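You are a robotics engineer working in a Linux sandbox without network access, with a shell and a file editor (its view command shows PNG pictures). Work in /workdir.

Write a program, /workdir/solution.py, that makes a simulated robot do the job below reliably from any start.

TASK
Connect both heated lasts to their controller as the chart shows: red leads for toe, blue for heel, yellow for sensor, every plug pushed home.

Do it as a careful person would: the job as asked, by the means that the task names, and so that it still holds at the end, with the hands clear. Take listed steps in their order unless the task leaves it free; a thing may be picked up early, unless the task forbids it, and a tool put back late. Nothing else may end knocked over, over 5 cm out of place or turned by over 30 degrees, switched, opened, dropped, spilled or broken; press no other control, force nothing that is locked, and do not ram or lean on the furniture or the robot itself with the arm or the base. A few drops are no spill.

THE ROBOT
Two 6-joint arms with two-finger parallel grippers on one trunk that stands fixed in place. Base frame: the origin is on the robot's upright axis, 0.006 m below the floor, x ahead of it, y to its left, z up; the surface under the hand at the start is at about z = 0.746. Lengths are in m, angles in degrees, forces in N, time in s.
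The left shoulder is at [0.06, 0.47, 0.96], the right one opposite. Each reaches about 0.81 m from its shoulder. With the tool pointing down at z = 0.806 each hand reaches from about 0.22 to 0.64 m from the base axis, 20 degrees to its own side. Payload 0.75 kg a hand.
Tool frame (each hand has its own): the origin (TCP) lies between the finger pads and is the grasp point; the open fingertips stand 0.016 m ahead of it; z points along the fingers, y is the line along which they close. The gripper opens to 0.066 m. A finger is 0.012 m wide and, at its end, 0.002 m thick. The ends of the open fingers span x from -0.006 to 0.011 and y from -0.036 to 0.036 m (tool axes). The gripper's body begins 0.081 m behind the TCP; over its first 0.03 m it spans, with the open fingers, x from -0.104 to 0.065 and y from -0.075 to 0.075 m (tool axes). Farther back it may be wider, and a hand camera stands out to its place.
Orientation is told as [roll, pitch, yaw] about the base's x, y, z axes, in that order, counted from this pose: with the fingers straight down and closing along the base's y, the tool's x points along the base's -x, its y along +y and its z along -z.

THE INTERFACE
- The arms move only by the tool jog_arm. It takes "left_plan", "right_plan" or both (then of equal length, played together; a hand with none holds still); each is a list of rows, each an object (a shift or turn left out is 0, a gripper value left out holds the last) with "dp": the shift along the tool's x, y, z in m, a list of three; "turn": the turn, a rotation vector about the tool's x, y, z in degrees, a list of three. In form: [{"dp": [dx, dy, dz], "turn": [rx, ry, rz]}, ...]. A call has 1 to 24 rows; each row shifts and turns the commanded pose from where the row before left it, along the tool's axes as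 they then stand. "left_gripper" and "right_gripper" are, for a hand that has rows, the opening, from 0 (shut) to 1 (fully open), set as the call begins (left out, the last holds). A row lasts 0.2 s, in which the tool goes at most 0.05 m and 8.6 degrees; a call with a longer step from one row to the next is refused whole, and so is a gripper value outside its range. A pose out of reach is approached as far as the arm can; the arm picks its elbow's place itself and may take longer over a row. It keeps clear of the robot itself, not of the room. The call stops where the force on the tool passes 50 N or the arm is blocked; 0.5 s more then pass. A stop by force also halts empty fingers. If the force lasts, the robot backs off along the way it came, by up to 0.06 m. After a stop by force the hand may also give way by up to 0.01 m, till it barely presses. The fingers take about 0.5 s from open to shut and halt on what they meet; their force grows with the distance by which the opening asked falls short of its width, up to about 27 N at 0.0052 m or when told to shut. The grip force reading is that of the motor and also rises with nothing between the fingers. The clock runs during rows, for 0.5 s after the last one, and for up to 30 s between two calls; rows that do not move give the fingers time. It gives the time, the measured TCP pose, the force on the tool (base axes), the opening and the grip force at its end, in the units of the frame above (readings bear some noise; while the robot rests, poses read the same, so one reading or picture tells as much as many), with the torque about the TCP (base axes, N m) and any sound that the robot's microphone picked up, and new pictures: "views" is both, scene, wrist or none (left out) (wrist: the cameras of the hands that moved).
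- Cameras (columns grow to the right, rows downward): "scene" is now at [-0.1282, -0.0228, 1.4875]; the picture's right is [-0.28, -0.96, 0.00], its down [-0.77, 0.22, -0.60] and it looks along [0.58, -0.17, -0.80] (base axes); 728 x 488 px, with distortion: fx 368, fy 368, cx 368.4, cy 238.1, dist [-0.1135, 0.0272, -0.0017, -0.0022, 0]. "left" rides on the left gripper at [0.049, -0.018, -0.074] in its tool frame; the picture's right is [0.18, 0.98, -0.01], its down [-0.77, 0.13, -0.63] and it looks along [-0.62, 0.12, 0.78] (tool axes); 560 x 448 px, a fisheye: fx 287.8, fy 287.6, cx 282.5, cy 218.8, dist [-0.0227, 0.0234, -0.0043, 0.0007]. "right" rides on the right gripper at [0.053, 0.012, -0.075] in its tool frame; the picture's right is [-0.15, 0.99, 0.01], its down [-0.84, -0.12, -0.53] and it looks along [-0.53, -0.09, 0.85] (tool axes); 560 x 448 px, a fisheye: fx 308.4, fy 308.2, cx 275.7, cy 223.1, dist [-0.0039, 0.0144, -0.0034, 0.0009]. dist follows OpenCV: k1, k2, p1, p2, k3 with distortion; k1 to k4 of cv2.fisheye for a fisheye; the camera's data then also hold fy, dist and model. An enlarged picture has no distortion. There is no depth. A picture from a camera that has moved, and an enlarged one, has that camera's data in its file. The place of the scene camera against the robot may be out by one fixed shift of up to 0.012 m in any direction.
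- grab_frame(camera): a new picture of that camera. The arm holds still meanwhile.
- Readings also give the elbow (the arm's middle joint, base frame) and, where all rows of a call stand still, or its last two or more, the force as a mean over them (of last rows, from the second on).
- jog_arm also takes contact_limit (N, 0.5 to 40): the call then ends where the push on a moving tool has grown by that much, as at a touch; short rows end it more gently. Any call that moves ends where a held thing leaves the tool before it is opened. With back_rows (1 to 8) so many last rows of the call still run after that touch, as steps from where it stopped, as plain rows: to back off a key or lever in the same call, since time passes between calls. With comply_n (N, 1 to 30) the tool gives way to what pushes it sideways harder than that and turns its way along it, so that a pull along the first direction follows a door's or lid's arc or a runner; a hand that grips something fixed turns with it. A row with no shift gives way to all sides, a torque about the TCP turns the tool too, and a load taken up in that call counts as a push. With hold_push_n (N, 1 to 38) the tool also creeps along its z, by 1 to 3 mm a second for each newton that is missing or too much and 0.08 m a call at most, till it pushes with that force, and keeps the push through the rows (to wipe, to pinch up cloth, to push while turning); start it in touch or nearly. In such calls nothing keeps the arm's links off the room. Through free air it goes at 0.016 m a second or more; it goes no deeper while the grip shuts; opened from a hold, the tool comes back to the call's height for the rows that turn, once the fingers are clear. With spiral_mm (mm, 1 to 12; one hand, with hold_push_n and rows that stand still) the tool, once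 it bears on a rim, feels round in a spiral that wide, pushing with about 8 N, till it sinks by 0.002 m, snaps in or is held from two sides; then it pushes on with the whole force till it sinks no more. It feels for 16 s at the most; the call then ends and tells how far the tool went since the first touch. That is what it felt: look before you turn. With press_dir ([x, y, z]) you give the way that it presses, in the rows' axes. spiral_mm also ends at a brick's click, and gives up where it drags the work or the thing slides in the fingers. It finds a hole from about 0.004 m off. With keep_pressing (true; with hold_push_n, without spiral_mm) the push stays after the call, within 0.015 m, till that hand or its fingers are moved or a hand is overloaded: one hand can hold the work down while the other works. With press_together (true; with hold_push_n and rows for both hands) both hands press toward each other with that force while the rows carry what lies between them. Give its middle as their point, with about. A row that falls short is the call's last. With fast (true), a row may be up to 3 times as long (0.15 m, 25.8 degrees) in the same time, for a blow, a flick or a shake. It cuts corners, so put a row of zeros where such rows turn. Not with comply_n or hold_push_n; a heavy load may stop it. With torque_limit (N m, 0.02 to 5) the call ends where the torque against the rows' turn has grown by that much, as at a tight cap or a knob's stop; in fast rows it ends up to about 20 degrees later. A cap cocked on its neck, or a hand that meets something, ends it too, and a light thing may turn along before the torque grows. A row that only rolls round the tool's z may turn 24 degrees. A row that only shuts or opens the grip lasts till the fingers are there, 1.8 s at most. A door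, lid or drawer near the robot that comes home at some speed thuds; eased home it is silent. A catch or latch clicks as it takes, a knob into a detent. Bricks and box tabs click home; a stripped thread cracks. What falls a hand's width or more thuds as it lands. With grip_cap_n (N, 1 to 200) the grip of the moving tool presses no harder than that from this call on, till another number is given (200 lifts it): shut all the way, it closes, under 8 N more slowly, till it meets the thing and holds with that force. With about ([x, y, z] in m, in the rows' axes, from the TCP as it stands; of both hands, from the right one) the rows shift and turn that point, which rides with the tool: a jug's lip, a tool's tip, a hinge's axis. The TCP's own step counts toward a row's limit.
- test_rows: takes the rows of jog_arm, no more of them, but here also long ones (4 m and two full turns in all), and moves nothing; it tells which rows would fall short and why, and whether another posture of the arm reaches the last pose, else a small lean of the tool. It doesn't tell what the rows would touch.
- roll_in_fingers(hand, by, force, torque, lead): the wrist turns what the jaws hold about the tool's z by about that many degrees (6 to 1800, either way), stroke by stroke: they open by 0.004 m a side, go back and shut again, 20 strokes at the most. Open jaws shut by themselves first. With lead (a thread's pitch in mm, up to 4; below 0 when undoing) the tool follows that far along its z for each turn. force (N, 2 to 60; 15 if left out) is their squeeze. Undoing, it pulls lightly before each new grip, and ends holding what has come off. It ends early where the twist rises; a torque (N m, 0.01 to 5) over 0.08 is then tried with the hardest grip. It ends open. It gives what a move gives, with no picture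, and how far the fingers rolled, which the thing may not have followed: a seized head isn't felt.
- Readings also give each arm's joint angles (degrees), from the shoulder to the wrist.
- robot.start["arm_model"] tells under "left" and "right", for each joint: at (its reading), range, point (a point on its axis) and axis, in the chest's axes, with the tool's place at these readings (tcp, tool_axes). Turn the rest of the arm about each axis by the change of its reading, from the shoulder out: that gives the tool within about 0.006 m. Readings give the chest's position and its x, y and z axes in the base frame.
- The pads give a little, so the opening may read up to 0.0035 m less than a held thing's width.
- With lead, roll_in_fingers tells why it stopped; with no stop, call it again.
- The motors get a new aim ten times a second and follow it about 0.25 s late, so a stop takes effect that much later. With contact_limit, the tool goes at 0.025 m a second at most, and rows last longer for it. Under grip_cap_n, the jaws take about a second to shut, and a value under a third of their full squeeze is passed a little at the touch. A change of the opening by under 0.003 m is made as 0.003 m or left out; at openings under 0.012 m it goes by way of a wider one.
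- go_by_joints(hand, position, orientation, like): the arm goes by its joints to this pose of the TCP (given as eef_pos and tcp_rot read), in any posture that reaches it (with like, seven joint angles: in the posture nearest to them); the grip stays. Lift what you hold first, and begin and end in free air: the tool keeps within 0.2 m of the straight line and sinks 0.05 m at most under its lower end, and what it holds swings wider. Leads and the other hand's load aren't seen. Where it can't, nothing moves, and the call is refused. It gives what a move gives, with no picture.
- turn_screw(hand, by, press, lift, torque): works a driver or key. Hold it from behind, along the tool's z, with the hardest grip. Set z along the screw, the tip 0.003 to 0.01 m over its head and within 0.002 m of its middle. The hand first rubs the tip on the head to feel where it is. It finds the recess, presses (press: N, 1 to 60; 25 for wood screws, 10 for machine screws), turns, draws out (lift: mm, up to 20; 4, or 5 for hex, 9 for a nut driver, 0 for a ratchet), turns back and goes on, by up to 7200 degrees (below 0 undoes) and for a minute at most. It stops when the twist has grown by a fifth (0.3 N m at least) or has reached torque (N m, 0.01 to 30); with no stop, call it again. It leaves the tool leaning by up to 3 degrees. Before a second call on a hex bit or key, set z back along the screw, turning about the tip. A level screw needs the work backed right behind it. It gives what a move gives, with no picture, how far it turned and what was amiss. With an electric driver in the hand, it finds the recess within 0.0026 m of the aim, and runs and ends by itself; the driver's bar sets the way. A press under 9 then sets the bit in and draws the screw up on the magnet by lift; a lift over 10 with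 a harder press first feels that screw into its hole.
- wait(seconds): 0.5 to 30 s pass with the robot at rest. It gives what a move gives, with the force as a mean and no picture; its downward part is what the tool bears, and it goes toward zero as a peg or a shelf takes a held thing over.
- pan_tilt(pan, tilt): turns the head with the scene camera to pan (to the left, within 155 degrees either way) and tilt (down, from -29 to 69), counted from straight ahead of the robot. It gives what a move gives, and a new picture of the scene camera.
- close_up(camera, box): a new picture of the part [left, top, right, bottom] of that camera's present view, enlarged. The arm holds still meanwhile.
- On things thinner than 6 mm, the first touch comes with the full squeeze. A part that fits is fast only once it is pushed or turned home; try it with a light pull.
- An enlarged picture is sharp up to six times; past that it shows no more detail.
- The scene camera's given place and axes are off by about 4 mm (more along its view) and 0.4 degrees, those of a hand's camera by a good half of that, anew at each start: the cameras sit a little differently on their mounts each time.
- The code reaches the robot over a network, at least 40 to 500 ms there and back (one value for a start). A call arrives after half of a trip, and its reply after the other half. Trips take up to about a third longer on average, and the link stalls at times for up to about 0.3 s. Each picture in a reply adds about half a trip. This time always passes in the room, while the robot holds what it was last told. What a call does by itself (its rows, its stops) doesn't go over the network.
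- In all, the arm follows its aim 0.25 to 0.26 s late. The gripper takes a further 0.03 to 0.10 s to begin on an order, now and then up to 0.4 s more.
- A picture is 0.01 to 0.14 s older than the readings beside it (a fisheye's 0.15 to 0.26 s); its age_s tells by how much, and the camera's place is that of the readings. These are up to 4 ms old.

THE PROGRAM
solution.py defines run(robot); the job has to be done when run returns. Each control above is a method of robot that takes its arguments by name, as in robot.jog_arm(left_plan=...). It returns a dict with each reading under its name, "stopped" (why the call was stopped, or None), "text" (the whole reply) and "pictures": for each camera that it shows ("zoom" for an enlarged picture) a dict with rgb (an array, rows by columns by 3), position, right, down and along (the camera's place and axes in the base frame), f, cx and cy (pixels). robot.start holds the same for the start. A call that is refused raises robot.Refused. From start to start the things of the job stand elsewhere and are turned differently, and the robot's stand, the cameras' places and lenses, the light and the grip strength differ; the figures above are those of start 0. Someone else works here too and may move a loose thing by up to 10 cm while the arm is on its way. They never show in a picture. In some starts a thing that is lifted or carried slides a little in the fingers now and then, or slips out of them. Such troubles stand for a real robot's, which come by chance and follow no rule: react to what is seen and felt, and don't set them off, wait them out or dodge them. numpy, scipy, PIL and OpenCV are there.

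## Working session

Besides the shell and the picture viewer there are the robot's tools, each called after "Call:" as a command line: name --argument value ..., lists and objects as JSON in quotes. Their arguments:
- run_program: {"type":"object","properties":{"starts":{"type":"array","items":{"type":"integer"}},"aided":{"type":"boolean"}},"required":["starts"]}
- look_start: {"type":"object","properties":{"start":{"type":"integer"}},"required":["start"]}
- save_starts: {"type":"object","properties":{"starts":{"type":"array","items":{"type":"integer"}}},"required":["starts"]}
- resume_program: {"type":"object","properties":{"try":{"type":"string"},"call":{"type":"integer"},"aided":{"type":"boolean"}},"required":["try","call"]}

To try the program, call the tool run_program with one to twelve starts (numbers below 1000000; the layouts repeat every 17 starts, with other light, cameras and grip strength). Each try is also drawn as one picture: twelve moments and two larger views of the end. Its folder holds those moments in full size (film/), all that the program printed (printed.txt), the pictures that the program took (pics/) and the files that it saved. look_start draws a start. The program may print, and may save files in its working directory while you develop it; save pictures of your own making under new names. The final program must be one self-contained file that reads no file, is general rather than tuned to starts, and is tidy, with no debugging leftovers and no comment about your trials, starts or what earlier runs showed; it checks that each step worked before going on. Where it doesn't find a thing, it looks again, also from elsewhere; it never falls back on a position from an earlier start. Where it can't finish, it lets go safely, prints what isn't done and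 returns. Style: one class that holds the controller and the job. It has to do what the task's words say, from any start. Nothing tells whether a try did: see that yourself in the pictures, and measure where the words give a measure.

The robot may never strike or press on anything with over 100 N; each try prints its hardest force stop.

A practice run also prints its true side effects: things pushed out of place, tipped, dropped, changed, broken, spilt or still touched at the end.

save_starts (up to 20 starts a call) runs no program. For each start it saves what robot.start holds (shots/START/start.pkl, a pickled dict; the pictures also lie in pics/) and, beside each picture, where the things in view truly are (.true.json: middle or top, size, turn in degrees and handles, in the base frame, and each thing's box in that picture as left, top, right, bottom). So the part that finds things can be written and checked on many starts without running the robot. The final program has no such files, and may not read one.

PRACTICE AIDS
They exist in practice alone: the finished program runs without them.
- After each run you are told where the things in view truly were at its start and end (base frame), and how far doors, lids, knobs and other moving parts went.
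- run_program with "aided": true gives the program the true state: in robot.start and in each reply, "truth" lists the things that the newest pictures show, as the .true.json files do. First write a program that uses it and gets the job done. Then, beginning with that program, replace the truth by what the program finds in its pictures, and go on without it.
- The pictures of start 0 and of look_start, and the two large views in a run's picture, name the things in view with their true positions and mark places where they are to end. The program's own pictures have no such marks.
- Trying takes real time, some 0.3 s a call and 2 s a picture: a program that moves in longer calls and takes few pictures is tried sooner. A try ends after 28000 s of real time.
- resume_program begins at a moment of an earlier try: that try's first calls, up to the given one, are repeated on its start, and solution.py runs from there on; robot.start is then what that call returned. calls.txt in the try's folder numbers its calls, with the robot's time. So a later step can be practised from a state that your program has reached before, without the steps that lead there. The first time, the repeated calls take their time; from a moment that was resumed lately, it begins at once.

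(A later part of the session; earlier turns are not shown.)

```bash
cd /workdir && cat vis.py
```

```text
import collections
import contextlib
import functools
import itertools
from types import SimpleNamespace

import cv2
import numpy as np
from scipy import ndimage
from scipy.spatial.distance import cdist
from scipy.spatial.transform import Rotation

# The sockets are numbered from left to right: four groups, each with toe, heel and sensor.
COLOURS = ("red", "blue", "yellow")
GROUPS = ("left last", "controller's left side", "controller's right side", "right last")

# Nominal sizes of the equipment (m); all are multiplied by one measured scale.
PITCH = 0.046
SOCKET_HEIGHT = 0.040
RING_OUTER, RING_INNER = 0.0125, 0.00725
UNIT_SPACING = 0.29
BODY = np.array([0.0135, 0.007, 0.007])
BODY_ROUND = 0.0025
BOOT_LENGTH, BOOT_WIDE, BOOT_NARROW = 0.009, 0.0046, 0.00325
PIN = {"red": 0.0093, "blue": 0.0093, "yellow": 0.0135}
CABLE, CABLE_RADIUS = 0.305, 0.0023
TRACE_STEP = 0.004

# The arms.
HANDS = ("left", "right")
UPPER_ARM = np.array([0.05955, 0, 0.3])
FOREARM, HAND, FINGERTIP, FULL_OPENING = 0.3, 0.1998, 0.016, 0.066
FINGER_EDGE = ((0.011, 0.0007, 0.01), (-0.003, 0.0028, -0.037))
PALM = np.array([[[-0.034, -0.075, -0.11], [0.034, 0.075, -0.086]], [[0.03, -0.028, -0.09], [0.066, 0.028, -0.066]]])
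MOST_LEAN = np.radians(69.5)
FINGERS_DOWN = np.diag([-1.0, 1, -1])
STIFFNESS = np.array([75, 220, 200, 60, 37, 10.4])
SAG = np.radians([0, 2.3, 1.4, 3.5, 4, 0])
STICTION = np.radians([0.25, 0.76, 0.45, 0, 0, 0])
# How far off the shoulder's place, the joints' zeros, their sag and the camera's mount may be.
ERROR_WIDTHS = np.r_[[0.01] * 3, np.radians([1.5, 1.5, 1.5, 3, 3, 3, 1, 1.5, 1.5, 4, 4, 1]), [0.002] * 3, [0.004] * 3]
PARKED = {"left": (0.3, 0.5, 1.06), "right": (0.3, -0.5, 1.06)}
MOST_LAG = np.radians(6.9)
OPENING, PAD_GIVE = 0.026, 0.0006
FINGER_POINTS = 36
MOST_ATTEMPTS = 18

# What the hands keep clear of: the robot's own deck (base frame) and the equipment (panel frame).
DECK = np.array([[[-1, -1, 0], [0.182, 1, 0.835]]])
UNITS = np.array([[[0, -0.158, -1], [0.13, 0.158, 0.085]],
                  [[0, -0.425, -1], [0.11, 0.425, 0.057]],
                  [[0.01, 0.17, -1], [0.1, 0.425, 0.15]],
                  [[0.01, -0.425, -1], [0.1, -0.17, 0.15]],
                  [[0.13, -0.23, -1], [0.4, 1, 0.4]]])
PLUGGED = np.array([[-0.042, -0.006, -0.006], [0, 0.006, 0.006]])
BENCH_FRONT, BENCH_SIDE = -0.28, 0.47
DECK_SHADOW = 0.24


# ---------------------------------------------------------------- geometry

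def unit(v):
    v = np.asarray(v, float)
    return v / np.maximum(np.linalg.norm(v, axis=-1, keepdims=True), 1e-12)


def turn(axis, angle):
    """Rotation matrix about a coordinate axis (0, 1, 2); the angle is in radians."""
    c, s = np.cos(angle), np.sin(angle)
    i, j = (axis + 1) % 3, (axis + 2) % 3
    m = np.eye(3)
    m[i, i], m[i, j], m[j, i], m[j, j] = c, -s, s, c
    return m


def pose(position=(0, 0, 0), axes=None):
    m = np.eye(4)
    m[:3, 3] = position
    if axes is not None:
        m[:3, :3] = axes
    return m


def inverse(m):
    return pose(-m[:3, :3].T @ m[:3, 3], m[:3, :3].T)


def apply(m, points):
    return np.asarray(points, float) @ m[:3, :3].T + m[:3, 3]


def twist(x):
    """The pose of a shift and a rotation vector."""
    return pose(x[:3], cv2.Rodrigues(np.asarray(x[3:6], float))[0])


def untwist(m):
    return np.r_[m[:3, 3], Rotation.from_matrix(m[:3, :3]).as_rotvec()]


def levelled(m):
    """A pose with its heading kept and its tilt taken out."""
    return pose(m[:3, 3], turn(2, np.arctan2(m[1, 0], m[0, 0])))


def robust_fit(residuals, x, sigma, cut, rounds=4):
    """Gauss-Newton with Tukey weights and a zero-mean prior of width sigma on x."""
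    sigma = np.asarray(sigma, float)
    for _ in range(rounds):
        r = residuals(x)
        jac = np.stack([(residuals(x + d) - r) * 1e3 for d in np.diag(sigma * 1e-3)], 1)
        w = np.clip(1 - (r / cut) ** 2, 0, 1) ** 2 / (cut / 3) ** 2
        normal = jac.T @ (jac * w[:, None]) + np.eye(len(x))
        x = x - sigma * np.linalg.solve(normal, jac.T @ (w * r) + x / sigma)
    return x


# ---------------------------------------------------------------- pictures

def camera_pose(pic):
    axes = np.stack([pic["right"], pic["down"], pic["along"]], 1)
    return pose(pic["position"], Rotation.from_matrix(axes).as_matrix())


def lens(pic):
    matrix = np.array([[pic["f"], 0, pic["cx"]], [0, pic.get("fy", pic["f"]), pic["cy"]], [0, 0, 1.0]])
    return matrix, np.asarray(pic.get("dist", np.zeros(5)), float)


def project(pic, points):
    """Pixels of points given in the camera's frame."""
    points = np.asarray(points, float)
    matrix, dist = lens(pic)
    flat = (points[..., :2] / np.maximum(points[..., 2:], 1e-3)).reshape(-1, 2)
    if pic.get("model") == "fisheye":
        pixels = cv2.fisheye.distortPoints(flat[None], matrix, dist)
    elif dist.any():
        flat = np.c_[np.clip(flat, -1.6, 1.6), np.ones(len(flat))]
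        pixels = cv2.projectPoints(flat, np.zeros(3), np.zeros(3), matrix, dist)[0]
    else:
        pixels = flat * np.diag(matrix)[:2] + matrix[:2, 2]
    return pixels.reshape(points.shape[:-1] + (2,))


def rays(pic, pixels):
    """Lines of sight, in the camera's frame, through pixels."""
    undistort = cv2.fisheye.undistortPoints if pic.get("model") == "fisheye" else cv2.undistortPoints
    flat = undistort(np.array(pixels, float).reshape(-1, 1, 2), *lens(pic)).reshape(-1, 2)
    return unit(np.c_[flat, np.ones(len(flat))])


def on_plane(camera, sights, axis, level=0.0):
    """Where lines of sight meet the plane on which one coordinate equals level."""
    ways = sights @ camera[:3, :3].T
    return camera[:3, 3] + ways * ((level - camera[axis, 3]) / ways[..., axis])[..., None]


def sample(image, pixels, outside=0.0):
    return ndimage.map_coordinates(image, [pixels[..., 1], pixels[..., 0]], order=1, cval=outside)


def layers(pic):
    """Maps of how red, blue, yellow and light each pixel is, after balancing the white."""
    if "layers" not in pic:
        rgb = cv2.GaussianBlur(pic["rgb"].astype(np.float32), (0, 0), 0.8) + 1
        some = rgb[::5, ::5].reshape(-1, 3)
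        level = some.min(1)
        white = np.median(some[level >= 0.7 * np.percentile(level, 95)], 0)
        r, g, b = cv2.split(rgb / white)
        top = np.maximum(np.maximum(r, g), b)
        norm = top + 0.08
        pic["layers"] = {"red": (r - 2 * g + np.minimum(b, g)) / norm,
                         "blue": (b - r) / norm,
                         "yellow": (np.minimum(r, g) - b) / norm,
                         "light": top}
    return pic["layers"]


def mask(pic, shapes, margin):
    """A picture that is 1 within a margin of some convex shapes, each given by its pixels."""
    image = np.zeros(pic["rgb"].shape[:2], np.float32)
    for pixels in shapes:
        cv2.fillConvexPoly(image, cv2.convexHull(np.clip(pixels, -5000, 5000).astype(np.int32)), 1)
    return cv2.dilate(image, np.ones((2 * margin + 1,) * 2))


def falling_edges(profiles, least):
    """Per row, where the profile falls most steeply (-1 to 1, the middle preferred) and by how much."""
    count = profiles.shape[1]
    place = np.linspace(-1, 1, count)
    slope = -np.nan_to_num(ndimage.gaussian_filter1d(profiles, 1.0, order=1, axis=1, mode="nearest"))
    best = np.clip(np.argmax(slope * (1 - 0.5 * place ** 2), 1), 3, count - 4)
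    rows = np.arange(len(profiles))
    before, peak, after = (slope[rows, best + k] for k in (-1, 0, 1))
    shift = np.clip(0.5 * (after - before) / np.maximum(2 * peak - before - after, 1e-6), -1, 1)
    fall = np.nan_to_num(profiles[rows, best - 3] - profiles[rows, best + 3])
    return (best + shift) * 2 / (count - 1) - 1, (fall > least) & (peak >= np.maximum(before, after))


def circle(count):
    angles = (np.arange(count) + 0.5) * 2 * np.pi / count
    return np.stack([np.zeros(count), np.cos(angles), np.sin(angles)], 1)


# ---------------------------------------------------------------- sockets
# The panel frame has x into the units' fronts, y to the left along the row of sockets, z up.

def socket_row(scale):
    """The y of the twelve sockets in the panel frame, from left to right."""
    pitch = PITCH * scale
    last = UNIT_SPACING - 0.587 * pitch
    middles = np.array([last, 1.5 * pitch, -1.5 * pitch, -last])
    return (middles[:, None] + pitch * np.array([1, 0, -1])).ravel()


def seek_rings(pic, camera, row, scale, reach, hidden=None):
    """Shifts the camera along the panel to where the picture shows the rings best."""
    cell = 0.001
    margin = reach + 0.02
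    near = np.flatnonzero(np.abs(row - camera[1, 3]) < 0.1 + abs(camera[0, 3]))
    span = np.arange(-margin, margin + cell / 2, cell)
    ys, zs = np.meshgrid(span, span)
    radius = np.hypot(*np.mgrid[-18:19, -18:19]) * cell / scale
    ring = ((radius > RING_INNER + 0.0005) & (radius < RING_OUTER - 0.0005)).astype(np.float32)
    core = (radius < RING_INNER - 0.0005).astype(np.float32)
    halo = ((radius > RING_OUTER + 0.001) & (radius < RING_OUTER + 0.005)).astype(np.float32)
    kernel = ring / ring.sum() - 0.6 * core / core.sum() - 0.6 * halo / halo.sum()
    score = np.zeros_like(ys)
    for k in near:
        pixels = project(pic, apply(inverse(camera), np.stack([0 * ys, ys + row[k], zs], -1)))
        patch = np.clip(sample(layers(pic)[COLOURS[k % 3]], pixels), 0, 0.45)
        if hidden is not None:
            patch *= 1 - sample(hidden, pixels)
        score += np.maximum(cv2.filter2D(patch, -1, kernel), 0) ** 2
    score[np.hypot(ys, zs) > reach] = 0
    best = np.argmax(score)
    return pose([0, -ys.flat[best], -zs.flat[best]]) @ camera


def fit_rings(pic, camera, row, scale, pivot, sigma, widths=(0.004, 0.003, 0.002), hidden=None):
    """Refines the camera's pose in the panel frame on the rings' edges.

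    Gives the pose and, for each ring, the share of its edges that agree with it.
    """
    spokes = circle(32)
    index = np.repeat(np.arange(len(row)), 2 * len(spokes))
    way = np.tile(np.r_[spokes, -spokes], (len(row), 1))
    radius = np.tile(np.repeat([RING_OUTER, -RING_INNER], len(spokes)), len(row)) * scale
    centre = np.outer(row[index], [0, 1, 0])
    around, back = pose(pivot), pose(-np.asarray(pivot)) @ camera
    x = np.zeros(7)
    share = np.zeros(len(row))
    for width in widths:
        now = around @ twist(x) @ back
        steps = radius[:, None] + np.linspace(-width, width, 25)
        pixels = project(pic, apply(inverse(now), centre[:, None] + way[:, None] * steps[..., None]))
        profiles = np.empty(steps.shape)
        for k, colour in enumerate(COLOURS):
            profiles[index % 3 == k] = sample(layers(pic)[colour], pixels[index % 3 == k], np.nan)
        light = sample(layers(pic)["light"], pixels) + 0.08
        place, found = falling_edges(profiles * light / light.max(1, keepdims=True), 0.06)
        edges = apply(inverse(now), centre + way * (radius + place * width)[:, None])
        if hidden is not None:
            found &= sample(hidden, project(pic, edges)) < 0.5
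        if found.sum() < 8:
            return camera, np.zeros(len(row))

        def residuals(x):
            hits = on_plane(around @ twist(x) @ back, edges[found], 0)
            return np.linalg.norm(hits - centre[found], axis=1) - np.abs(radius[found] + x[6])

        x = robust_fit(residuals, x, np.r_[sigma, 0.0001], width * 1.2, 2)
        x = robust_fit(residuals, x, np.r_[sigma, 0.0001], width * 0.4, 3)
        good = np.abs(residuals(x)) < 0.0005
        share = np.bincount(index[found][good], minlength=len(row)) / (2 * len(spokes))
    return around @ twist(x) @ back, share


def ring_marks(pic):
    """The colour number and pixel of each coloured ring with a dark middle."""
    marks = []
    for k, colour in enumerate(COLOURS):
        layer = layers(pic)[colour]
        for level in (0.2, 0.3, 0.4, 0.5):
            outlines, tree = cv2.findContours((layer > level).astype(np.uint8), cv2.RETR_CCOMP, cv2.CHAIN_APPROX_NONE)
            for hole, links in zip(outlines, tree[0] if outlines else ()):
                if links[3] < 0 or len(hole) < 12:
                    continue
                inner, outer = cv2.fitEllipse(hole), cv2.fitEllipse(outlines[links[3]])
                middle = np.array(outer[0])
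                if (np.linalg.norm(middle - inner[0]) < 0.08 * outer[1][1] and sample(layer, middle[None]) < level - 0.12
                        and 1.15 < outer[1][1] / max(inner[1][1], 1) < 2.6 and outer[1][0] > 0.4 * outer[1][1]
                        and all(np.linalg.norm(middle - other) > 4 for _, other in marks)):
                    marks.append((k, middle))
    return marks


def match_rings(pic, camera, row, pivot):
    """Moves the camera's pose in the panel frame so that the rings in its picture fall on their sockets."""
    marks = ring_marks(pic)
    if not marks:
        return None
    sights = rays(pic, [pixel for _, pixel in marks])
    sockets = np.outer(row, [0, 1, 0])
    gaps = np.linalg.norm(on_plane(camera, sights, 0)[:, None] - sockets, axis=2)
    gaps[np.array([k for k, _ in marks])[:, None] != np.arange(12) % 3] = np.inf
    near = (gaps.min(1) < 0.06) & (sights @ camera[0, :3] > 0.4)
    if near.sum() < 2:
        return None
    sights, sockets = sights[near], sockets[gaps.argmin(1)[near]]

    def moved(x):
        return pose(pivot) @ twist(x) @ pose(-np.asarray(pivot)) @ camera

    x = np.zeros(6)
    for cut in (0.1, 0.03, 0.01, 0.004):
        x = robust_fit(lambda x: (on_plane(moved(x), sights, 0) - sockets)[:, 1:].ravel(),
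                       x, np.array([1, 3, 3, 10, 2, 4]) * max(cut, 0.01), cut, 2)
    return moved(x)


def fit_panel(eye, colours, sights, height):
    """The panel's pose and scale from lines of sight to rings, and which sockets were among them."""
    def meet(level):
        return (eye + sights * ((level - eye[2]) / sights[:, 2])[:, None])[:, :2]

    def sockets(x):
        return x[:2] + np.outer(socket_row(1 + x[4]), [-np.sin(x[3]), np.cos(x[3])])

    def pairs(x, limit):
        gaps = np.linalg.norm(meet(height + x[2])[:, None] - sockets(x), axis=2)
        return np.nonzero((gaps < limit) & (colours[:, None] == np.arange(12) % 3))

    spots, best, most = meet(height), None, 0
    for i in np.flatnonzero(colours == 0):
        for j in np.flatnonzero(colours > 0):
            step = (spots[i] - spots[j]) / colours[j]
            scale = np.linalg.norm(step) / PITCH
            if abs(scale - 1) > 0.15 or step[1] < abs(step[0]):
                continue
            for red in socket_row(scale)[::3]:
                x = np.r_[spots[i] - unit(step) * red, 0, np.arctan2(-step[0], step[1]), scale - 1]
                for limit in (0.025, 0.012, 0.004):
                    seen, which = pairs(x, limit)
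                    x = robust_fit(lambda x: (meet(height + x[2])[seen] - sockets(x)[which]).ravel(),
                                   x, [3, 3, 0.03, 1, 0.05], 1.5 * limit, 2)
                which = set(pairs(x, 0.003)[1])
                if len(which) > most:
                    best, most = (pose([x[0], x[1], height + x[2]], turn(2, x[3])), 1 + x[4], which), len(which)
            if most == 12:
                return best
    return best


# ---------------------------------------------------------------- plugs
# A plug's frame has its origin in the middle of the body and x toward the pin.

def plug_outlines(pic, plug, scale):
    """Outlines of the body and the boot, each as model points and pixels; plug is in the camera's frame."""
    signs = np.array([[a, b, c] for a in (-1, 1) for b in (-1, 1) for c in (-1, 1)])
    corners = signs * (BODY - BODY_ROUND) * scale
    sight = unit(corners - inverse(plug)[:3, 3])
    side = unit(np.cross(sight, plug[0, :3]))
    ring = circle(20)
    rounds = ring[None, :, 1:2] * side[:, None] + ring[None, :, 2:] * np.cross(sight, side)[:, None]
    body = (corners[:, None] + rounds * BODY_ROUND * scale).reshape(-1, 3)
    boot = np.r_[ring * BOOT_WIDE - [BODY[0], 0, 0], ring * BOOT_NARROW - [BODY[0] + BOOT_LENGTH, 0, 0]] * scale
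    outlines = []
    for points in (body, boot):
        pixels = np.clip(project(pic, apply(plug, points)), -5000, 5000).astype(np.float32)
        hull = cv2.convexHull(pixels, returnPoints=False)[:, 0]
        outlines.append((points[hull], pixels[hull]))
    return outlines


def spread(points, pixels, count):
    """Evenly spaced model points along an outline, with their outward directions in the picture."""
    points, pixels = np.r_[points, points[:1]], np.r_[pixels, pixels[:1]]
    sides = np.diff(pixels, axis=0)
    ends = np.r_[0, np.cumsum(np.linalg.norm(sides, axis=1))]
    places = (np.arange(count) + 0.5) * ends[-1] / count
    along = unit(sides[np.clip(np.searchsorted(ends, places) - 1, 0, len(sides) - 1)])
    return np.stack([np.interp(places, ends, c) for c in points.T], 1), np.c_[along[:, 1], -along[:, 0]]


def depth_inside(outline, pixels):
    return np.array([cv2.pointPolygonTest(outline, (float(u), float(v)), True) for u, v in pixels])


def fit_plug(pic, colour, plug, scale, sigma, hidden=None):
    """Refines a plug's pose in the camera's frame on its outline; also gives the share that agrees."""
    tint = np.maximum(layers(pic)[colour], 0)
    blackness = -tint - np.minimum(layers(pic)["light"], 0.7)
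    x, share = np.zeros(6), 0.0
    for width in (0.004, 0.003, 0.002, 0.0015):
        now = plug @ twist(x)
        per_metre = pic["f"] / max(np.linalg.norm(now[:3, 3]), 0.03)
        body, boot = plug_outlines(pic, now, scale)
        from_behind = inverse(now)[0, 3] < -BODY[0] * scale
        points, normals, targets, tried = [], [], [], 0
        for part, other, image, count, covered in ((body, boot, tint, 56, from_behind),
                                                   (boot, body, blackness, 28, not from_behind)):
            model, out = spread(*part, count)
            pixels = project(pic, apply(now, model))
            shown = depth_inside(other[1], pixels) < (-0.0003 * per_metre if covered else np.inf)
            if hidden is not None and part is body:
                shown &= sample(hidden, pixels) < 0.5
            steps = np.linspace(-width, width, 25) * per_metre
            place, found = falling_edges(sample(image, pixels[:, None] + out[:, None] * steps[:, None], np.nan), 0.07)
            found &= shown
            tried += shown.sum()
            points.append(model[found])
            normals.append(out[found])
            targets.append((pixels + out * (place * width * per_metre)[:, None])[found])
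        points, normals, targets = (np.concatenate(v) for v in (points, normals, targets))
        if len(points) < 10:
            return now, 0.0

        def residuals(x):
            return ((project(pic, apply(plug @ twist(x), points)) - targets) * normals).sum(1) / per_metre

        x = robust_fit(residuals, x, sigma, width * 1.3, 2)
        x = robust_fit(residuals, x, sigma, width * 0.5, 2)
        share = (np.abs(residuals(x)) < max(0.0004, 0.8 / per_metre)).sum() / tried
    return plug @ twist(x), share


def seek_plug(pic, colour, plug, scale, reach, sizes=(0.93, 1.0, 1.08)):
    """Moves a plug's pose (camera frame) by up to reach to where the picture shows that shape best."""
    distance = np.linalg.norm(plug[:3, 3])
    shrink = min(1.0, 1200 * distance / pic["f"])
    per_metre = shrink * pic["f"] / distance
    tint, light = (cv2.resize(layers(pic)[name], None, fx=shrink, fy=shrink, interpolation=cv2.INTER_AREA)
                   for name in (colour, "light"))
    tint = np.clip((tint - 0.15) / 0.25, 0, 1)
    dark = np.clip((0.6 - light) / 0.25, 0, 1) * (1 - tint)
    middle = project(pic, plug[:3, 3])
    rows, columns = np.indices(tint.shape)
    away = np.hypot(columns - middle[0] * shrink, rows - middle[1] * shrink) / (reach * per_metre)
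    half = int(0.032 * per_metre)
    best = (-np.inf, plug)
    for size in sizes:
        body, boot = (cv2.fillConvexPoly(np.zeros((2 * half + 1,) * 2, np.float32),
                                         np.round((pixels - middle) * shrink * size + half).astype(np.int32), 1)
                      for _, pixels in plug_outlines(pic, plug, scale))
        both = np.maximum(body, boot)
        body, boot = (both - boot, boot) if inverse(plug)[0, 3] < 0 else (body, both - body)
        halo = cv2.dilate(both, np.ones((7, 7))) - both
        score = (cv2.filter2D(tint, -1, body / body.sum() - 0.7 * halo / halo.sum(), borderType=cv2.BORDER_CONSTANT)
                 + 0.4 * cv2.filter2D(dark, -1, boot / max(boot.sum(), 1), borderType=cv2.BORDER_CONSTANT))
        score = np.where(away < 1, score - 0.1 * away ** 2, -np.inf)
        k = np.argmax(score)
        if score.flat[k] > best[0]:
            sight = rays(pic, (np.array([columns.flat[k], rows.flat[k]]) + 0.5) / shrink - 0.5)[0]
            best = (score.flat[k], pose(sight * distance / size, plug[:3, :3]))
    return best[1]


def standoff(pic, colour, plug, scale):
    """How far a plug stands back along its axis from that pose (camera frame); None if there is no plug."""
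    back = np.arange(-0.024, 0.016, 0.00025)
    line = np.outer(back + (BODY[0] + BOOT_LENGTH) * scale, [-1, 0, 0]) + [0, 0, CABLE_RADIUS]
    pixels = project(pic, apply(plug, line))
    tint = sample(layers(pic)[colour], pixels)
    rise = ndimage.gaussian_filter1d(tint * sample(layers(pic)["light"], pixels), 4, order=1)
    return back[np.argmax(rise * (back > -0.005))] if np.median(tint[back < -0.012]) > 0.15 else None
```

```bash
cd /workdir && cat lead.py arm.py dev.py
```

```text
# ---------------------------------------------------------------- leads on the bench

def top_view(pics, cameras, level, low, high):
    """Joins pictures taken from one place into a view from above of the plane z = level, 1 mm a pixel."""
    eye = cameras[0][:3, 3]
    view = {"position": eye, "right": [0, -1, 0], "down": [-1, 0, 0], "along": [0, 0, -1],
            "f": (eye[2] - level) * 1000, "cx": (high[1] - eye[1]) * 1000, "cy": (high[0] - eye[0]) * 1000}
    rows, columns = (int((high[k] - low[k]) * 250) for k in (0, 1))
    v, u = np.mgrid[:rows, :columns] * 0.004 + 0.0015
    points = np.stack([high[0] - v, high[1] - u, np.full(u.shape, level)], -1)
    joined, total = {name: 0 for name in COLOURS + ("light",)}, 0
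    for pic, camera in zip(pics, cameras):
        pixels = project(pic, apply(inverse(camera), points)).astype(np.float32)
        pixels = cv2.resize(np.clip(pixels, -5000, 5000), None, fx=4, fy=4)
        size = np.float32(pic["rgb"].shape[1::-1]) - 1
        weight = np.clip(np.minimum(pixels, size - pixels).min(-1), 0, 60) ** 2
        total = total + weight
        for name in joined:
            joined[name] = joined[name] + weight * cv2.remap(layers(pic)[name], pixels, None, cv2.INTER_LINEAR)
    view["layers"] = {name: layer / np.maximum(total, 1e-6) for name, layer in joined.items()}
    return view


def cable_map(view, colour):
    """How much each pixel of a top view looks like a cable of that colour, from 0 to 1."""
    tint = np.maximum(layers(view)[colour], 0)
    ridge = tint - cv2.GaussianBlur(tint, (0, 0), 4)
    return np.clip(ridge / 0.15, 0, 1) * np.clip((tint - 0.15) / 0.3, 0, 1)


def find_plugs(view, colour, level, scale, allowed):
    """Plugs that lie on the bench in a top view, as poses, the likeliest first."""
    camera = camera_pose(view)
    tint = np.clip((layers(view)[colour] - 0.15) / 0.25, 0, 1)
    light = layers(view)["light"]
    dark = np.clip(1.5 - 2 * light / (cv2.morphologyEx(light, cv2.MORPH_CLOSE, np.ones((15, 15))) + 0.02), 0, 1)
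    dark = cv2.GaussianBlur(dark * (1 - 0.7 * tint), (0, 0), 1)
    cable = cv2.dilate(cable_map(view, colour), np.ones((3, 3)))
    spots = np.argwhere(cv2.blur(tint, (10, 10))[::2, ::2] > 0.65)[:, ::-1] * 2
    if not len(spots):
        return []
    places = on_plane(camera, rays(view, spots), 2, level)
    keep = allowed(places)
    spots, places = spots[keep], places[keep]
    yaws = np.radians(np.arange(0, 360, 6))

    def mean(image, along, across):
        offsets = np.add.outer(along, 1j * np.array(across)).ravel() * scale * np.exp(1j * yaws)[:, None]
        u = np.clip(spots[:, 0, None, None] - np.round(offsets.imag).astype(int), 0, image.shape[1] - 1)
        v = np.clip(spots[:, 1, None, None] - np.round(offsets.real).astype(int), 0, image.shape[0] - 1)
        return image[v, u].mean(2)

    body = mean(tint, [-11, -4, 4, 11], [-5, 0, 5]) - 0.5 * mean(tint, [-22, 22], [-9, 9])
    score = (np.maximum(body, 0) ** 2 * (0.2 + mean(dark, [-21, -19, -17], [-1.5, 1.5]))
             * (0.2 + mean(cable, np.arange(-43, -26, 4), [0])))
    found = []
    while len(score) and score.max() > 0.45:
        k, n = np.unravel_index(np.argmax(score), score.shape)
        weight = np.maximum(score - 0.88 * score[k, n], 0) * (np.cos(yaws - yaws[n]) > 0.9)
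        weight[np.linalg.norm(places - places[k], axis=1) > 0.008] = 0
        yaw = np.angle(weight.sum(0) @ np.exp(1j * yaws))
        found.append(pose(np.average(places, 0, weight.sum(1)), turn(2, yaw)))
        score[np.all(np.abs(apply(inverse(found[-1]), places)) < [0.022, 0.011, 1], axis=1)] = 0
    return found


def cable_start(plug, scale):
    """Where the cable leaves a plug and the way it heads there, as complex numbers x + iy."""
    return complex(*apply(plug, [-(BODY[0] + BOOT_LENGTH) * scale, 0, 0])[:2]), -complex(*unit(plug[:2, 0]))


def trace_cable(view, support, start, way):
    """Beam search along a cable; each step holds its places, headings, costs and parents."""
    origin = complex(view["position"][0] + view["cy"] / 1000, view["position"][1] + view["cx"] / 1000)
    bends = np.radians([0, -5, 5, -11, 11, -20, 20, -40, 40])
    places = start + 1j * way * np.arange(-4, 5) * 0.001
    steps = [(places, np.full(9, way), np.arange(-4, 5) ** 2 * 0.1, None)]
    for _ in range(int(1.2 * CABLE / TRACE_STEP)):
        places, ways, costs, _ = steps[-1]
        ways = (ways[:, None] * np.exp(1j * bends)).ravel()
        places = np.repeat(places, len(bends)) + TRACE_STEP * ways
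        pixels = (origin - places) * 1000
        costs = (costs[:, None] + np.minimum(5 * bends ** 2, 1.6)).ravel() + 1 - sample(support, np.c_[pixels.imag, pixels.real], 0.4)
        cells = (np.round(pixels.real / 2) * 2000 + np.round(pixels.imag / 2)) * 100 + np.round(np.angle(ways) * 7)
        order = np.argsort(costs)
        best = order[np.sort(np.unique(cells[order], return_index=True)[1])[:700]]
        steps.append((places[best], ways[best], costs[best], best // len(bends)))
    return steps


def cable_course(steps, end=None):
    """The cheapest traced course, to a given cable end if there is one, and its cost per step."""
    def costs(n):
        places, ways, cost, _ = steps[n]
        if end is None:
            return cost
        return cost + np.abs(places - end[0]) / 0.002 + 3 * np.abs(ways + end[1]) ** 2

    whole = int(CABLE / TRACE_STEP)
    last = whole if end is None else min(range(int(0.8 * whole), len(steps)), key=lambda n: costs(n).min())
    k = np.argmin(costs(last))
    cost, course = costs(last)[k] / last, []
    for places, _, _, parents in steps[last:0:-1]:
        course.append(places[k])
        k = parents[k]
    return np.array(course[::-1]), cost


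def partner(socket):
    """The socket that the chart joins to this one."""
    return socket + 3 if socket % 6 < 3 else socket - 3


def pair_ends(view, colour, ends):
    """Groups cable ends of one colour into leads, each with its cable's course in the top view."""
    covered = np.maximum.reduce([layers(view)[other] for other in COLOURS]) > 0.3
    covered[int(view["cy"] + (view["position"][0] - DECK_SHADOW) * 1000):] = True
    support = np.maximum(cable_map(view, colour), 0.45 * covered)
    traces = [trace_cable(view, support, *end.start) for end in ends]
    links = []
    for i, j in itertools.permutations(range(len(ends)), 2):
        course, cost = cable_course(traces[i], ends[j].start)
        if None not in (ends[i].socket, ends[j].socket):
            cost = -1 if ends[i].socket == partner(ends[j].socket) else 1
        links.append((cost, i, j, course))
    pairs, singles, free = [], {}, set(range(len(ends)))
    for i, end in enumerate(ends):
        course, cost = cable_course(traces[i])
        if cost < 0.6 or end.socket is not None:
            singles[i] = ([end], course)
    for cost, i, j, course in sorted(links, key=lambda link: link[0]):
        too_many = len(pairs) + len(free & set(singles)) > 2 and {i, j} <= set(singles)
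        if cost < (0.9 if too_many else 0.55) and {i, j} <= free:
            free -= {i, j}
            pairs.append(([ends[i], ends[j]], course))
    for i in sorted(free & set(singles)):
        shared = [np.mean(np.abs(singles[i][1][:, None] - course).min(1) < 0.004) for _, course in pairs]
        if max(shared, default=0) < 0.6 or ends[i].socket is not None:
            pairs.append(singles[i])
    return pairs


def lift_course(course, ends, eye, bench):
    """Points on top of a cable, from its course in the top view; it rises toward a filled socket."""
    along = np.arange(len(course)) * TRACE_STEP
    rise = np.zeros(len(course))
    for end, distance in zip(ends, (along, along[::-1])):
        if end.socket is not None:
            rise = np.maximum(rise, (SOCKET_HEIGHT - 0.002) * ease(1 - distance / 0.14))
    points = np.c_[course.real, course.imag, np.full(len(course), bench + BODY[2])]
    return points + (eye - points) * ((rise - 0.0025) / (eye[2] - bench))[:, None]


def lead_points(lead, taken):
    """Points on top of a lead, each with the cost of touching it, but for the end that is to be taken."""
    course = lead.course
    if any(end is taken for end in lead.ends):
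        course = course[25:] if taken is lead.ends[0] else course[:-25]
    top = np.array([[x, y, 1] for x in (-1, -0.5, 0, 0.5, 1) for y in (-1, 1)] + [[-1.5, 0, 0.5], [1.7, 0, 0.4]]) * BODY
    plugs = [apply(end.plug, top) for end in lead.ends if end is not taken and end.seen]
    return np.concatenate([np.insert(course, 3, 1.5, 1)] + [np.insert(points, 3, 3, 1) for points in plugs])


def other_things(view, leads, bench, panel):
    """Points on the coloured things that belong to no lead, each with the cost of touching it."""
    tint = np.maximum.reduce([layers(view)[colour] for colour in COLOURS]).astype(np.float32)
    blobs = cv2.morphologyEx(tint, cv2.MORPH_TOPHAT, np.ones((41, 41))) > 0.25
    blobs = cv2.morphologyEx(blobs.astype(np.uint8), cv2.MORPH_OPEN, np.ones((9, 9)))
    spots = np.argwhere(blobs[::4, ::4])[:, ::-1] * 4
    if not len(spots):
        return np.zeros((0, 4))
    points = on_plane(camera_pose(view), rays(view, spots), 2, bench + 0.012)
    local = apply(inverse(panel), points)
    points = points[(local[:, 0] > BENCH_FRONT) & ((local[:, 0] < -0.015) | (local[:, 1] > 0.45))]
    for end in (end for lead in leads for end in lead.ends if end.seen):
        points = points[np.any(np.abs(apply(inverse(end.plug), points)) > [0.023, 0.019, 1], axis=1)]
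    return np.insert(np.r_[points, points + [0, 0, 0.014]], 3, 4.5, 1)


# ---------------------------------------------------------------- arms

def forward(shoulder, q):
    """The tool's pose and the arm's Jacobian at six joint angles."""
    waist = turn(2, q[0])
    elbow = shoulder + waist @ turn(1, q[1]) @ UPPER_ARM
    forearm = waist @ turn(1, q[1] + q[2] - np.pi / 2)
    wrist = elbow + forearm[:, 0] * FOREARM
    bent = forearm @ turn(0, q[3]) @ turn(1, q[4])
    tcp = wrist + bent[:, 0] * HAND
    axes = np.array([waist[:, 2], waist[:, 1], waist[:, 1], forearm[:, 0], bent[:, 1], bent[:, 0]])
    levers = tcp - np.array([shoulder, shoulder, elbow, wrist, wrist, wrist])
    return pose(tcp, bent @ turn(0, q[5]) @ turn(1, np.pi / 2)), np.c_[np.cross(axes, levers), axes].T


def backward(shoulder, tool):
    """The joint angles for a pose of the tool, elbow up."""
    wrist = tool[:3, 3] - HAND * tool[:3, 2] - shoulder
    upper, crook = np.linalg.norm(UPPER_ARM), np.arctan2(UPPER_ARM[0], UPPER_ARM[2])
    span = np.clip(np.linalg.norm(wrist), 0.05, upper + FOREARM - 1e-4)
    waist = np.arctan2(wrist[1], wrist[0])
    lean = (np.arctan2(np.hypot(*wrist[:2]), wrist[2]) - crook
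            - np.arccos((upper ** 2 + span ** 2 - FOREARM ** 2) / (2 * upper * span)))
    elbow = np.pi + crook - np.arccos((upper ** 2 + FOREARM ** 2 - span ** 2) / (2 * upper * FOREARM))
    m = (turn(2, waist) @ turn(1, lean + elbow - np.pi / 2)).T @ tool[:3, :3] @ turn(1, -np.pi / 2)
    return np.array([waist, lean, elbow, np.arctan2(m[1, 0], -m[2, 0]), np.arccos(np.clip(m[0, 0], -1, 1)),
                     np.arctan2(m[0, 1], m[0, 2])])


def true_tool(shoulder, q, errors):
    """Where the tool truly is when the joints read q."""
    return forward(shoulder + errors[:3], q + errors[3:9] + errors[9:15] * forward(shoulder, q)[1][2])[0]


def row_count(start, end):
    """How many rows at full speed lie between two poses."""
    step = untwist(inverse(start) @ end)
    return max(np.linalg.norm(step[:3]) / 0.03, np.linalg.norm(step[3:]) / np.radians(7))


def spare_reach(shoulder, wrists):
    """How much farther the wrist could go from these places."""
    out, up = np.linalg.norm((wrists - shoulder)[..., :2], axis=-1), (wrists - shoulder)[..., 2]
    lowest_elbow = turn(1, MOST_LEAN) @ UPPER_ARM
    leaning = (out > lowest_elbow[0]) & (up * lowest_elbow[0] < out * lowest_elbow[2])
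    spare = np.where(leaning, FOREARM - np.hypot(out - lowest_elbow[0], up - lowest_elbow[2]), 1)
    return np.minimum(np.minimum(spare, 0.602 - np.hypot(out, up)), out - 0.12)


@functools.cache
def hand_points(opening):
    """Points on the surface of the hand, in the tool's frame."""
    def block(xs, ys, zs):
        return np.stack(np.meshgrid(xs, ys, zs), -1).reshape(-1, 3)

    parts = [block([-0.034, 0, 0.034], np.linspace(-0.075, 0.075, 7), [-0.086, -0.108]),
             block([0.045, 0.066], [-0.028, 0, 0.028], [-0.067, -0.085]),
             block([-0.06, -0.085, -0.112], [-0.022, 0.022], [-0.103, -0.14]),
             block([-0.035, 0.035], [-0.035, 0.035], [-0.14, -0.2])]
    for t in np.linspace(0, 1, 6):
        wide, out = 0.005 + 0.023 * t, opening / 2 + 0.002 + 0.021 * t
        parts.append(block([-wide, 0, wide], [-out, out], [FINGERTIP - 0.066 * t]))
    return np.concatenate(parts)


def near_finger(pic, mount, opening):
    """The corners, in a hand camera's picture, of the finger that hides one side of a held plug."""
    side = np.sign(mount[1, 3])
    corners = [[x, side * (opening / 2 + y + out), z] for x, y, z in FINGER_EDGE for out in (0, 0.02)]
    return project(pic, apply(inverse(mount), corners))


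def grip_pose(lean, roll, above, scale):
    """The tool's pose in a lying plug's frame.

    The fingers lean toward the pin, the hand is rolled about the plug, and the lowest corner
    of the open fingertips is that far above the plug's underside.
    """
    axes = turn(0, roll) @ turn(1, -lean) @ FINGERS_DOWN
    drop = np.abs(axes[2, :2]) @ [0.006, OPENING / 2 + 0.002]
    return pose([0.002, 0, above + drop - BODY[2] * scale] - axes[:, 2] * FINGERTIP, axes)


def way_up(tool):
    """The most nearly upright direction that runs between the fingers."""
    return unit([0, 0, 1] - tool[2, 1] * tool[:3, 1])


def way_out(tool):
    """The direction, back and up, in which the open fingers leave a plug."""
    return unit(0.8 * way_up(tool) - tool[:3, 2])


def squared(plug):
    """A plug's pose (tool frame) once flat pads have closed on it, and the angle by which it is rolled from that."""
    axis, across = unit(plug[:3, 0] * [1, 0, 1]), np.array([0, np.sign(plug[1, 1]), 0])
    up = np.cross(axis, across)
    return pose(plug[:3, 3] * [1, 0, 1], np.c_[axis, across, up]), np.arctan2(plug[:3, 1] @ up, plug[:3, 1] @ across)


def box_clearance(points, boxes):
    """The least distance of points from boxes given by two corners; below zero inside one."""
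    beyond = np.maximum(boxes[:, 0] - points[..., None, :], points[..., None, :] - boxes[:, 1])
    return (np.linalg.norm(np.maximum(beyond, 0), axis=-1) + np.minimum(beyond.max(-1), 0)).min((-1, -2))


def ease(t):
    t = np.clip(t, 0, 1)
    return t * t * (3 - 2 * t)


# How far along and how far aside the tool is at even steps of an arc.
PROGRESS = ease(np.linspace(-0.095, 1.095, 31))
BULGE = ease(np.linspace(0, 3.33, 31)) * ease(np.linspace(3.33, 0, 31))


def arcs(shoulder, start, goal):
    """Ways of the tool between two poses that bulge by various shifts and never flip the wrist."""
    first, last = backward(shoulder, start), backward(shoulder, goal)
    even = first + np.outer(PROGRESS, last - first)
    line = [pose(start[:3, 3] + s * (goal - start)[:3, 3], forward(shoulder, q)[0][:3, :3])
            for s, q in zip(PROGRESS, even)]
    for x, z in itertools.product(np.arange(-0.12, 0.07, 0.02), np.arange(0, 0.19, 0.02)):
        shift = np.array([x, 0, z])
        tools = np.array([pose(b * shift) @ tool for b, tool in zip(BULGE, line)])
        spare = spare_reach(shoulder, tools[:, :3, 3] - HAND * tools[:, :3, 2])
        qs = np.array([backward(shoulder, tool) for tool in tools])
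        if np.abs(np.diff(qs, axis=0)).max() > 0.6 or qs[:, 4].min() < 0.14 or np.abs(qs).max() > 3:
            tools = np.array([forward(shoulder, q)[0] for q in np.c_[qs[:, :3], even[:, 3:]]])
        yield SimpleNamespace(shift=shift, tools=tools, spare=spare)


# ---- dev hooks
import pickle,sys,time,traceback
from PIL import Image
np.set_printoptions(precision=1,suppress=True,linewidth=220)
CALLS=[0];NN=[0];T0=time.time()
def log(*a):
    with open('log.txt','a') as f: print('%4d'%CALLS[0],*a,file=f)
def save(im,tag=''):
    NN[0]+=1;Image.fromarray(im).save('d%04d_%s.jpg'%(CALLS[0],tag),quality=88)
def draw_plug(p,plug,sc,colour,im=None):
    im=p['rgb'].copy() if im is None else im
    for pts,pix in plug_outlines(p,plug,sc):
        m,_=spread(pts,pix,50)
        for x in project(p,apply(plug,m)):
            if abs(x).max()<3000: cv2.circle(im,tuple(np.round(x).astype(int).tolist()),1,(0,255,0),-1)
    x=np.clip(project(p,apply(plug,[(BODY[0]+PIN[colour])*sc,0,0])),-3000,3000)
    cv2.drawMarker(im,tuple(np.round(x).astype(int).tolist()),(255,255,255),cv2.MARKER_CROSS,9)
    return im
def draw_rings(p,C,row,sc,im=None):
    im=p['rgb'].copy() if im is None else im
    for u in row:
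        for r in (RING_OUTER,RING_INNER,0.0002):
            for x in project(p,apply(inverse(C),circle(30)*r*sc+[0,u,0])):
                if abs(x).max()<3000: cv2.circle(im,tuple(np.round(x).astype(int).tolist()),1,(255,0,255),-1)
    return im
def draw_view(V,leads,clutter=()):
    L=V['layers']
    im=np.clip(L['light'],0,1)[...,None]*[70,70,70]+np.clip(L['red'],0,1)[...,None]*[350,0,0]+np.clip(L['blue'],0,1)[...,None]*[0,100,350]+np.clip(L['yellow'],0,1)[...,None]*[250,250,0]
    im=np.ascontiguousarray(np.clip(im,0,255).astype(np.uint8));Ci=inverse(camera_pose(V))
    px=lambda x:tuple(np.round(project(V,apply(Ci,x))).astype(int).tolist())
    for l in leads:
        for x in l.course[::2]: cv2.circle(im,px(x),1,(255,255,255) if l.ends[1].seen else (255,0,255),-1)
        for e in l.ends: cv2.arrowedLine(im,px(e.plug[:3,3]),px(apply(e.plug,[.03,0,0])),(0,255,0),1,tipLength=.3)
    for x in clutter[:len(clutter)//2]: cv2.circle(im,px(x[:3]),0,(0,255,255),-1)
    return im
class Spy:
    def __init__(s,r): s.r=r;s.start=r.start;s.Refused=r.Refused;s.pic=None
    def __getattr__(s,n):
        def f(**k):
            o=getattr(s.r,n)(**k);CALLS[0]+=1
            if o.get('pictures'): s.pic=list(o['pictures'].values())[0]
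            x=[l for l in o['text'].split('\n') if not l.startswith(('left','right','chest','head p','clock','truth','stops so'))]
            if n in('jog_arm','go_by_joints','wait') and (x or o['stopped']): log('   !!',n,o['stopped'],x)
            return o
        return f
LAST={}
def spyfn(name):
    f=globals()[name]
    def g(*a,**k):
        r=f(*a,**k);LAST.setdefault(name,[]).append(r);del LAST[name][:-8];return r
    globals()[name]=g
for n in ('fit_plug','fit_rings','top_view'): spyfn(n)
def mm(T): d=untwist(T);return '%s %s'%(d[:3]*1e3,np.degrees(d[3:]))
def shares(): return [round(float(r[1]),2) for r in LAST.pop('fit_plug',[])]
RESUME=None;STEPS=[99]
class Done(BaseException): pass
class Dev(Wiring):
    def __init__(s,r):
        if not RESUME: return super().__init__(r)
        super().__init__(SimpleNamespace(start=pickle.load(open('/workdir/shots/0/start.pkl','rb')),Refused=r.Refused));s.robot,s.state=r,r.start
    def prepare(s):
        if not RESUME: return super().prepare()
        d=pickle.load(open('/workdir/runs/%s/s%04d.pkl'%RESUME,'rb'));CALLS[0]=RESUME[1]
        for p in d['lenses'].values(): p['rgb']=np.zeros(p['rgb'],np.uint8)
        for h in HANDS: s.arms[h].__dict__.update(d['arms'][h].__dict__)
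        del d['arms'],d['reach_costs'];s.__dict__.update(d)
        if not s.rolls: s.rolls={n:0 for n in s.home};s.filled={n:0 for n in s.home}
    def calibrate(s,h):
        super().calibrate(h);e=s.arms[h].errors
        log('CAL',h,e[:3]*1e3,np.degrees(e[3:9]),np.degrees(e[10:14]),e[15:18]*1e3,np.degrees(e[18:]),[int((r[1]>.4).sum()) for r in LAST.pop('fit_rings')],'panel',mm(s.panel),round(s.scale,3))
    def dump(s):
        pickle.dump({k:v for k,v in s.__dict__.items() if k not in('robot','state','lenses','setbacks')}|{'lenses':{k:{a:(b if a!='rgb' else b.shape) for a,b in p.items() if a!='layers'} for k,p in s.lenses.items()}},open('s%04d.pkl'%CALLS[0],'wb'))
    def survey(s,th):
        s.dump();n=len(LAST.pop('top_view',[]))
        L=super().survey(th);save(draw_view(LAST['top_view'][0],L,s.clutter),'top')
        log('SURVEY',th,'home',sorted(s.home),sorted(set(s.filled)-s.home) or '',[l.colour[0]+''.join('?o'[e.seen] if e.socket is None else '#' for e in l.ends) for l in L],'t=%d'%(time.time()-T0));return L
    def choose(s,L):
        STEPS[0]-=1
        if STEPS[0]<0: raise Done
        st=super().choose(L)
        if st: log('STEP',st.hand,COLOURS[st.socket%3],st.socket,'cost %.1f'%st.cost,'at',mm(inverse(s.panel)@st.handle),'grasp',Rotation.from_matrix(st.grasp[:3,:3]@FINGERS_DOWN).as_euler('yxz',degrees=True),'z%.0f'%(st.grasp[2,3]*1e3),'' if st.kind=='direct' else 'SHIFT-'+st.kind+' '+(mm(inverse(s.panel)@st.place) if st.kind!='press' else ''))
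        return st
    def follow(s,h,poses,*a,**k):
        super().follow(h,poses,*a,**k)
        if VERB: log('   mv',(s.tool(h)-poses[-1])[:3,3]*1e3,np.round(s.state[h+'_force']))
    def sight_plug(s,st,plug,*a):
        h=st.hand;c=COLOURS[st.socket%3]
        try: r=super().sight_plug(st,plug,*a)
        except RuntimeError: save(draw_plug(s.robot.pic,inverse(s.camera(h))@plug,s.scale,c),'noplug');log('  noplug',shares());raise
        save(draw_plug(s.robot.pic,inverse(s.camera(h))@r,s.scale,c),'plug');log('  plug',shares(),mm(inverse(plug)@r));return r
    def sight_held(s,st):
        h=st.hand;c=COLOURS[st.socket%3];b=s.arms[h].held
        try: r=super().sight_held(st)
        except RuntimeError: save(draw_plug(s.robot.pic,inverse(s.mount(h))@b,s.scale,c),'noheld');log('  noheld',shares());raise
        if LAST.pop('new',0): save(draw_plug(r[0],inverse(s.mount(h))@s.arms[h].held@pose(axes=turn(0,s.arms[h].cant)),s.scale,c),'held')
        log('  held',shares(),mm(inverse(b)@s.arms[h].held),'c%.0f'%np.degrees(s.arms[h].cant),s.state[h+'_opening'],s.state[h+'_grasp_force']);return r
    def grip(s,h,o):
        super().grip(h,o)
        if o==0: LAST['new']=1;log('  grip',s.state[h+'_opening'])
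    def sight_socket(s,st,mouth,near):
        r=super().sight_socket(st,mouth,near);h=st.hand;p=s.robot.pic
        save(draw_rings(p,inverse(r)@s.camera(h),[0],s.scale,draw_plug(p,inverse(s.mount(h))@s.arms[h].held,s.scale,COLOURS[st.socket%3])),'ring')
        LAST['off']=lambda:(inverse(r)@s.tool(h)@s.arms[h].held@pose([(BODY[0]+PIN[COLOURS[st.socket%3]])*s.scale,0,0]))[:3,3]
        log('  ring %.2f'%LAST['fit_rings'][-1][1][st.socket],(inverse(mouth)@r)[:3,3]*1e3,'plug',mm(inverse(r)@s.tool(h)@s.arms[h].held));return r
    def push_home(s,st,*a):
        h=st.hand
        if st.kind=='press': LAST['off']=lambda:(inverse(s.socket_pose(st.socket))@s.tool(h)@s.arms[h].held)[:3,3]
        LAST['tr']=[];o=LAST['off']()
        r=super().push_home(st,*a);log('  PUSH',r,o*1e3,' '.join(LAST['tr']),'end',LAST['off']()*1e3);return r
    def push(s,h,f,*a):
        try: super().push(h,f,*a)
        finally: LAST['tr'].append('%d:%s'%(round(np.linalg.norm(f)),LAST['off']()*1e3))
    def recover(s,*a):
        log('  SETBACK',sys.exc_info()[1]);super().recover(*a)
VERB=True
def run(robot):
    d=Dev(Spy(robot))
    try: d.work()
    except Done: pass
    except Exception: log(traceback.format_exc());print('CRASH')
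    finally: log('END',len(d.home),'missing',sorted(set(range(12))-d.home),'steps',len(d.tried),'t=%d'%(time.time()-T0))
```

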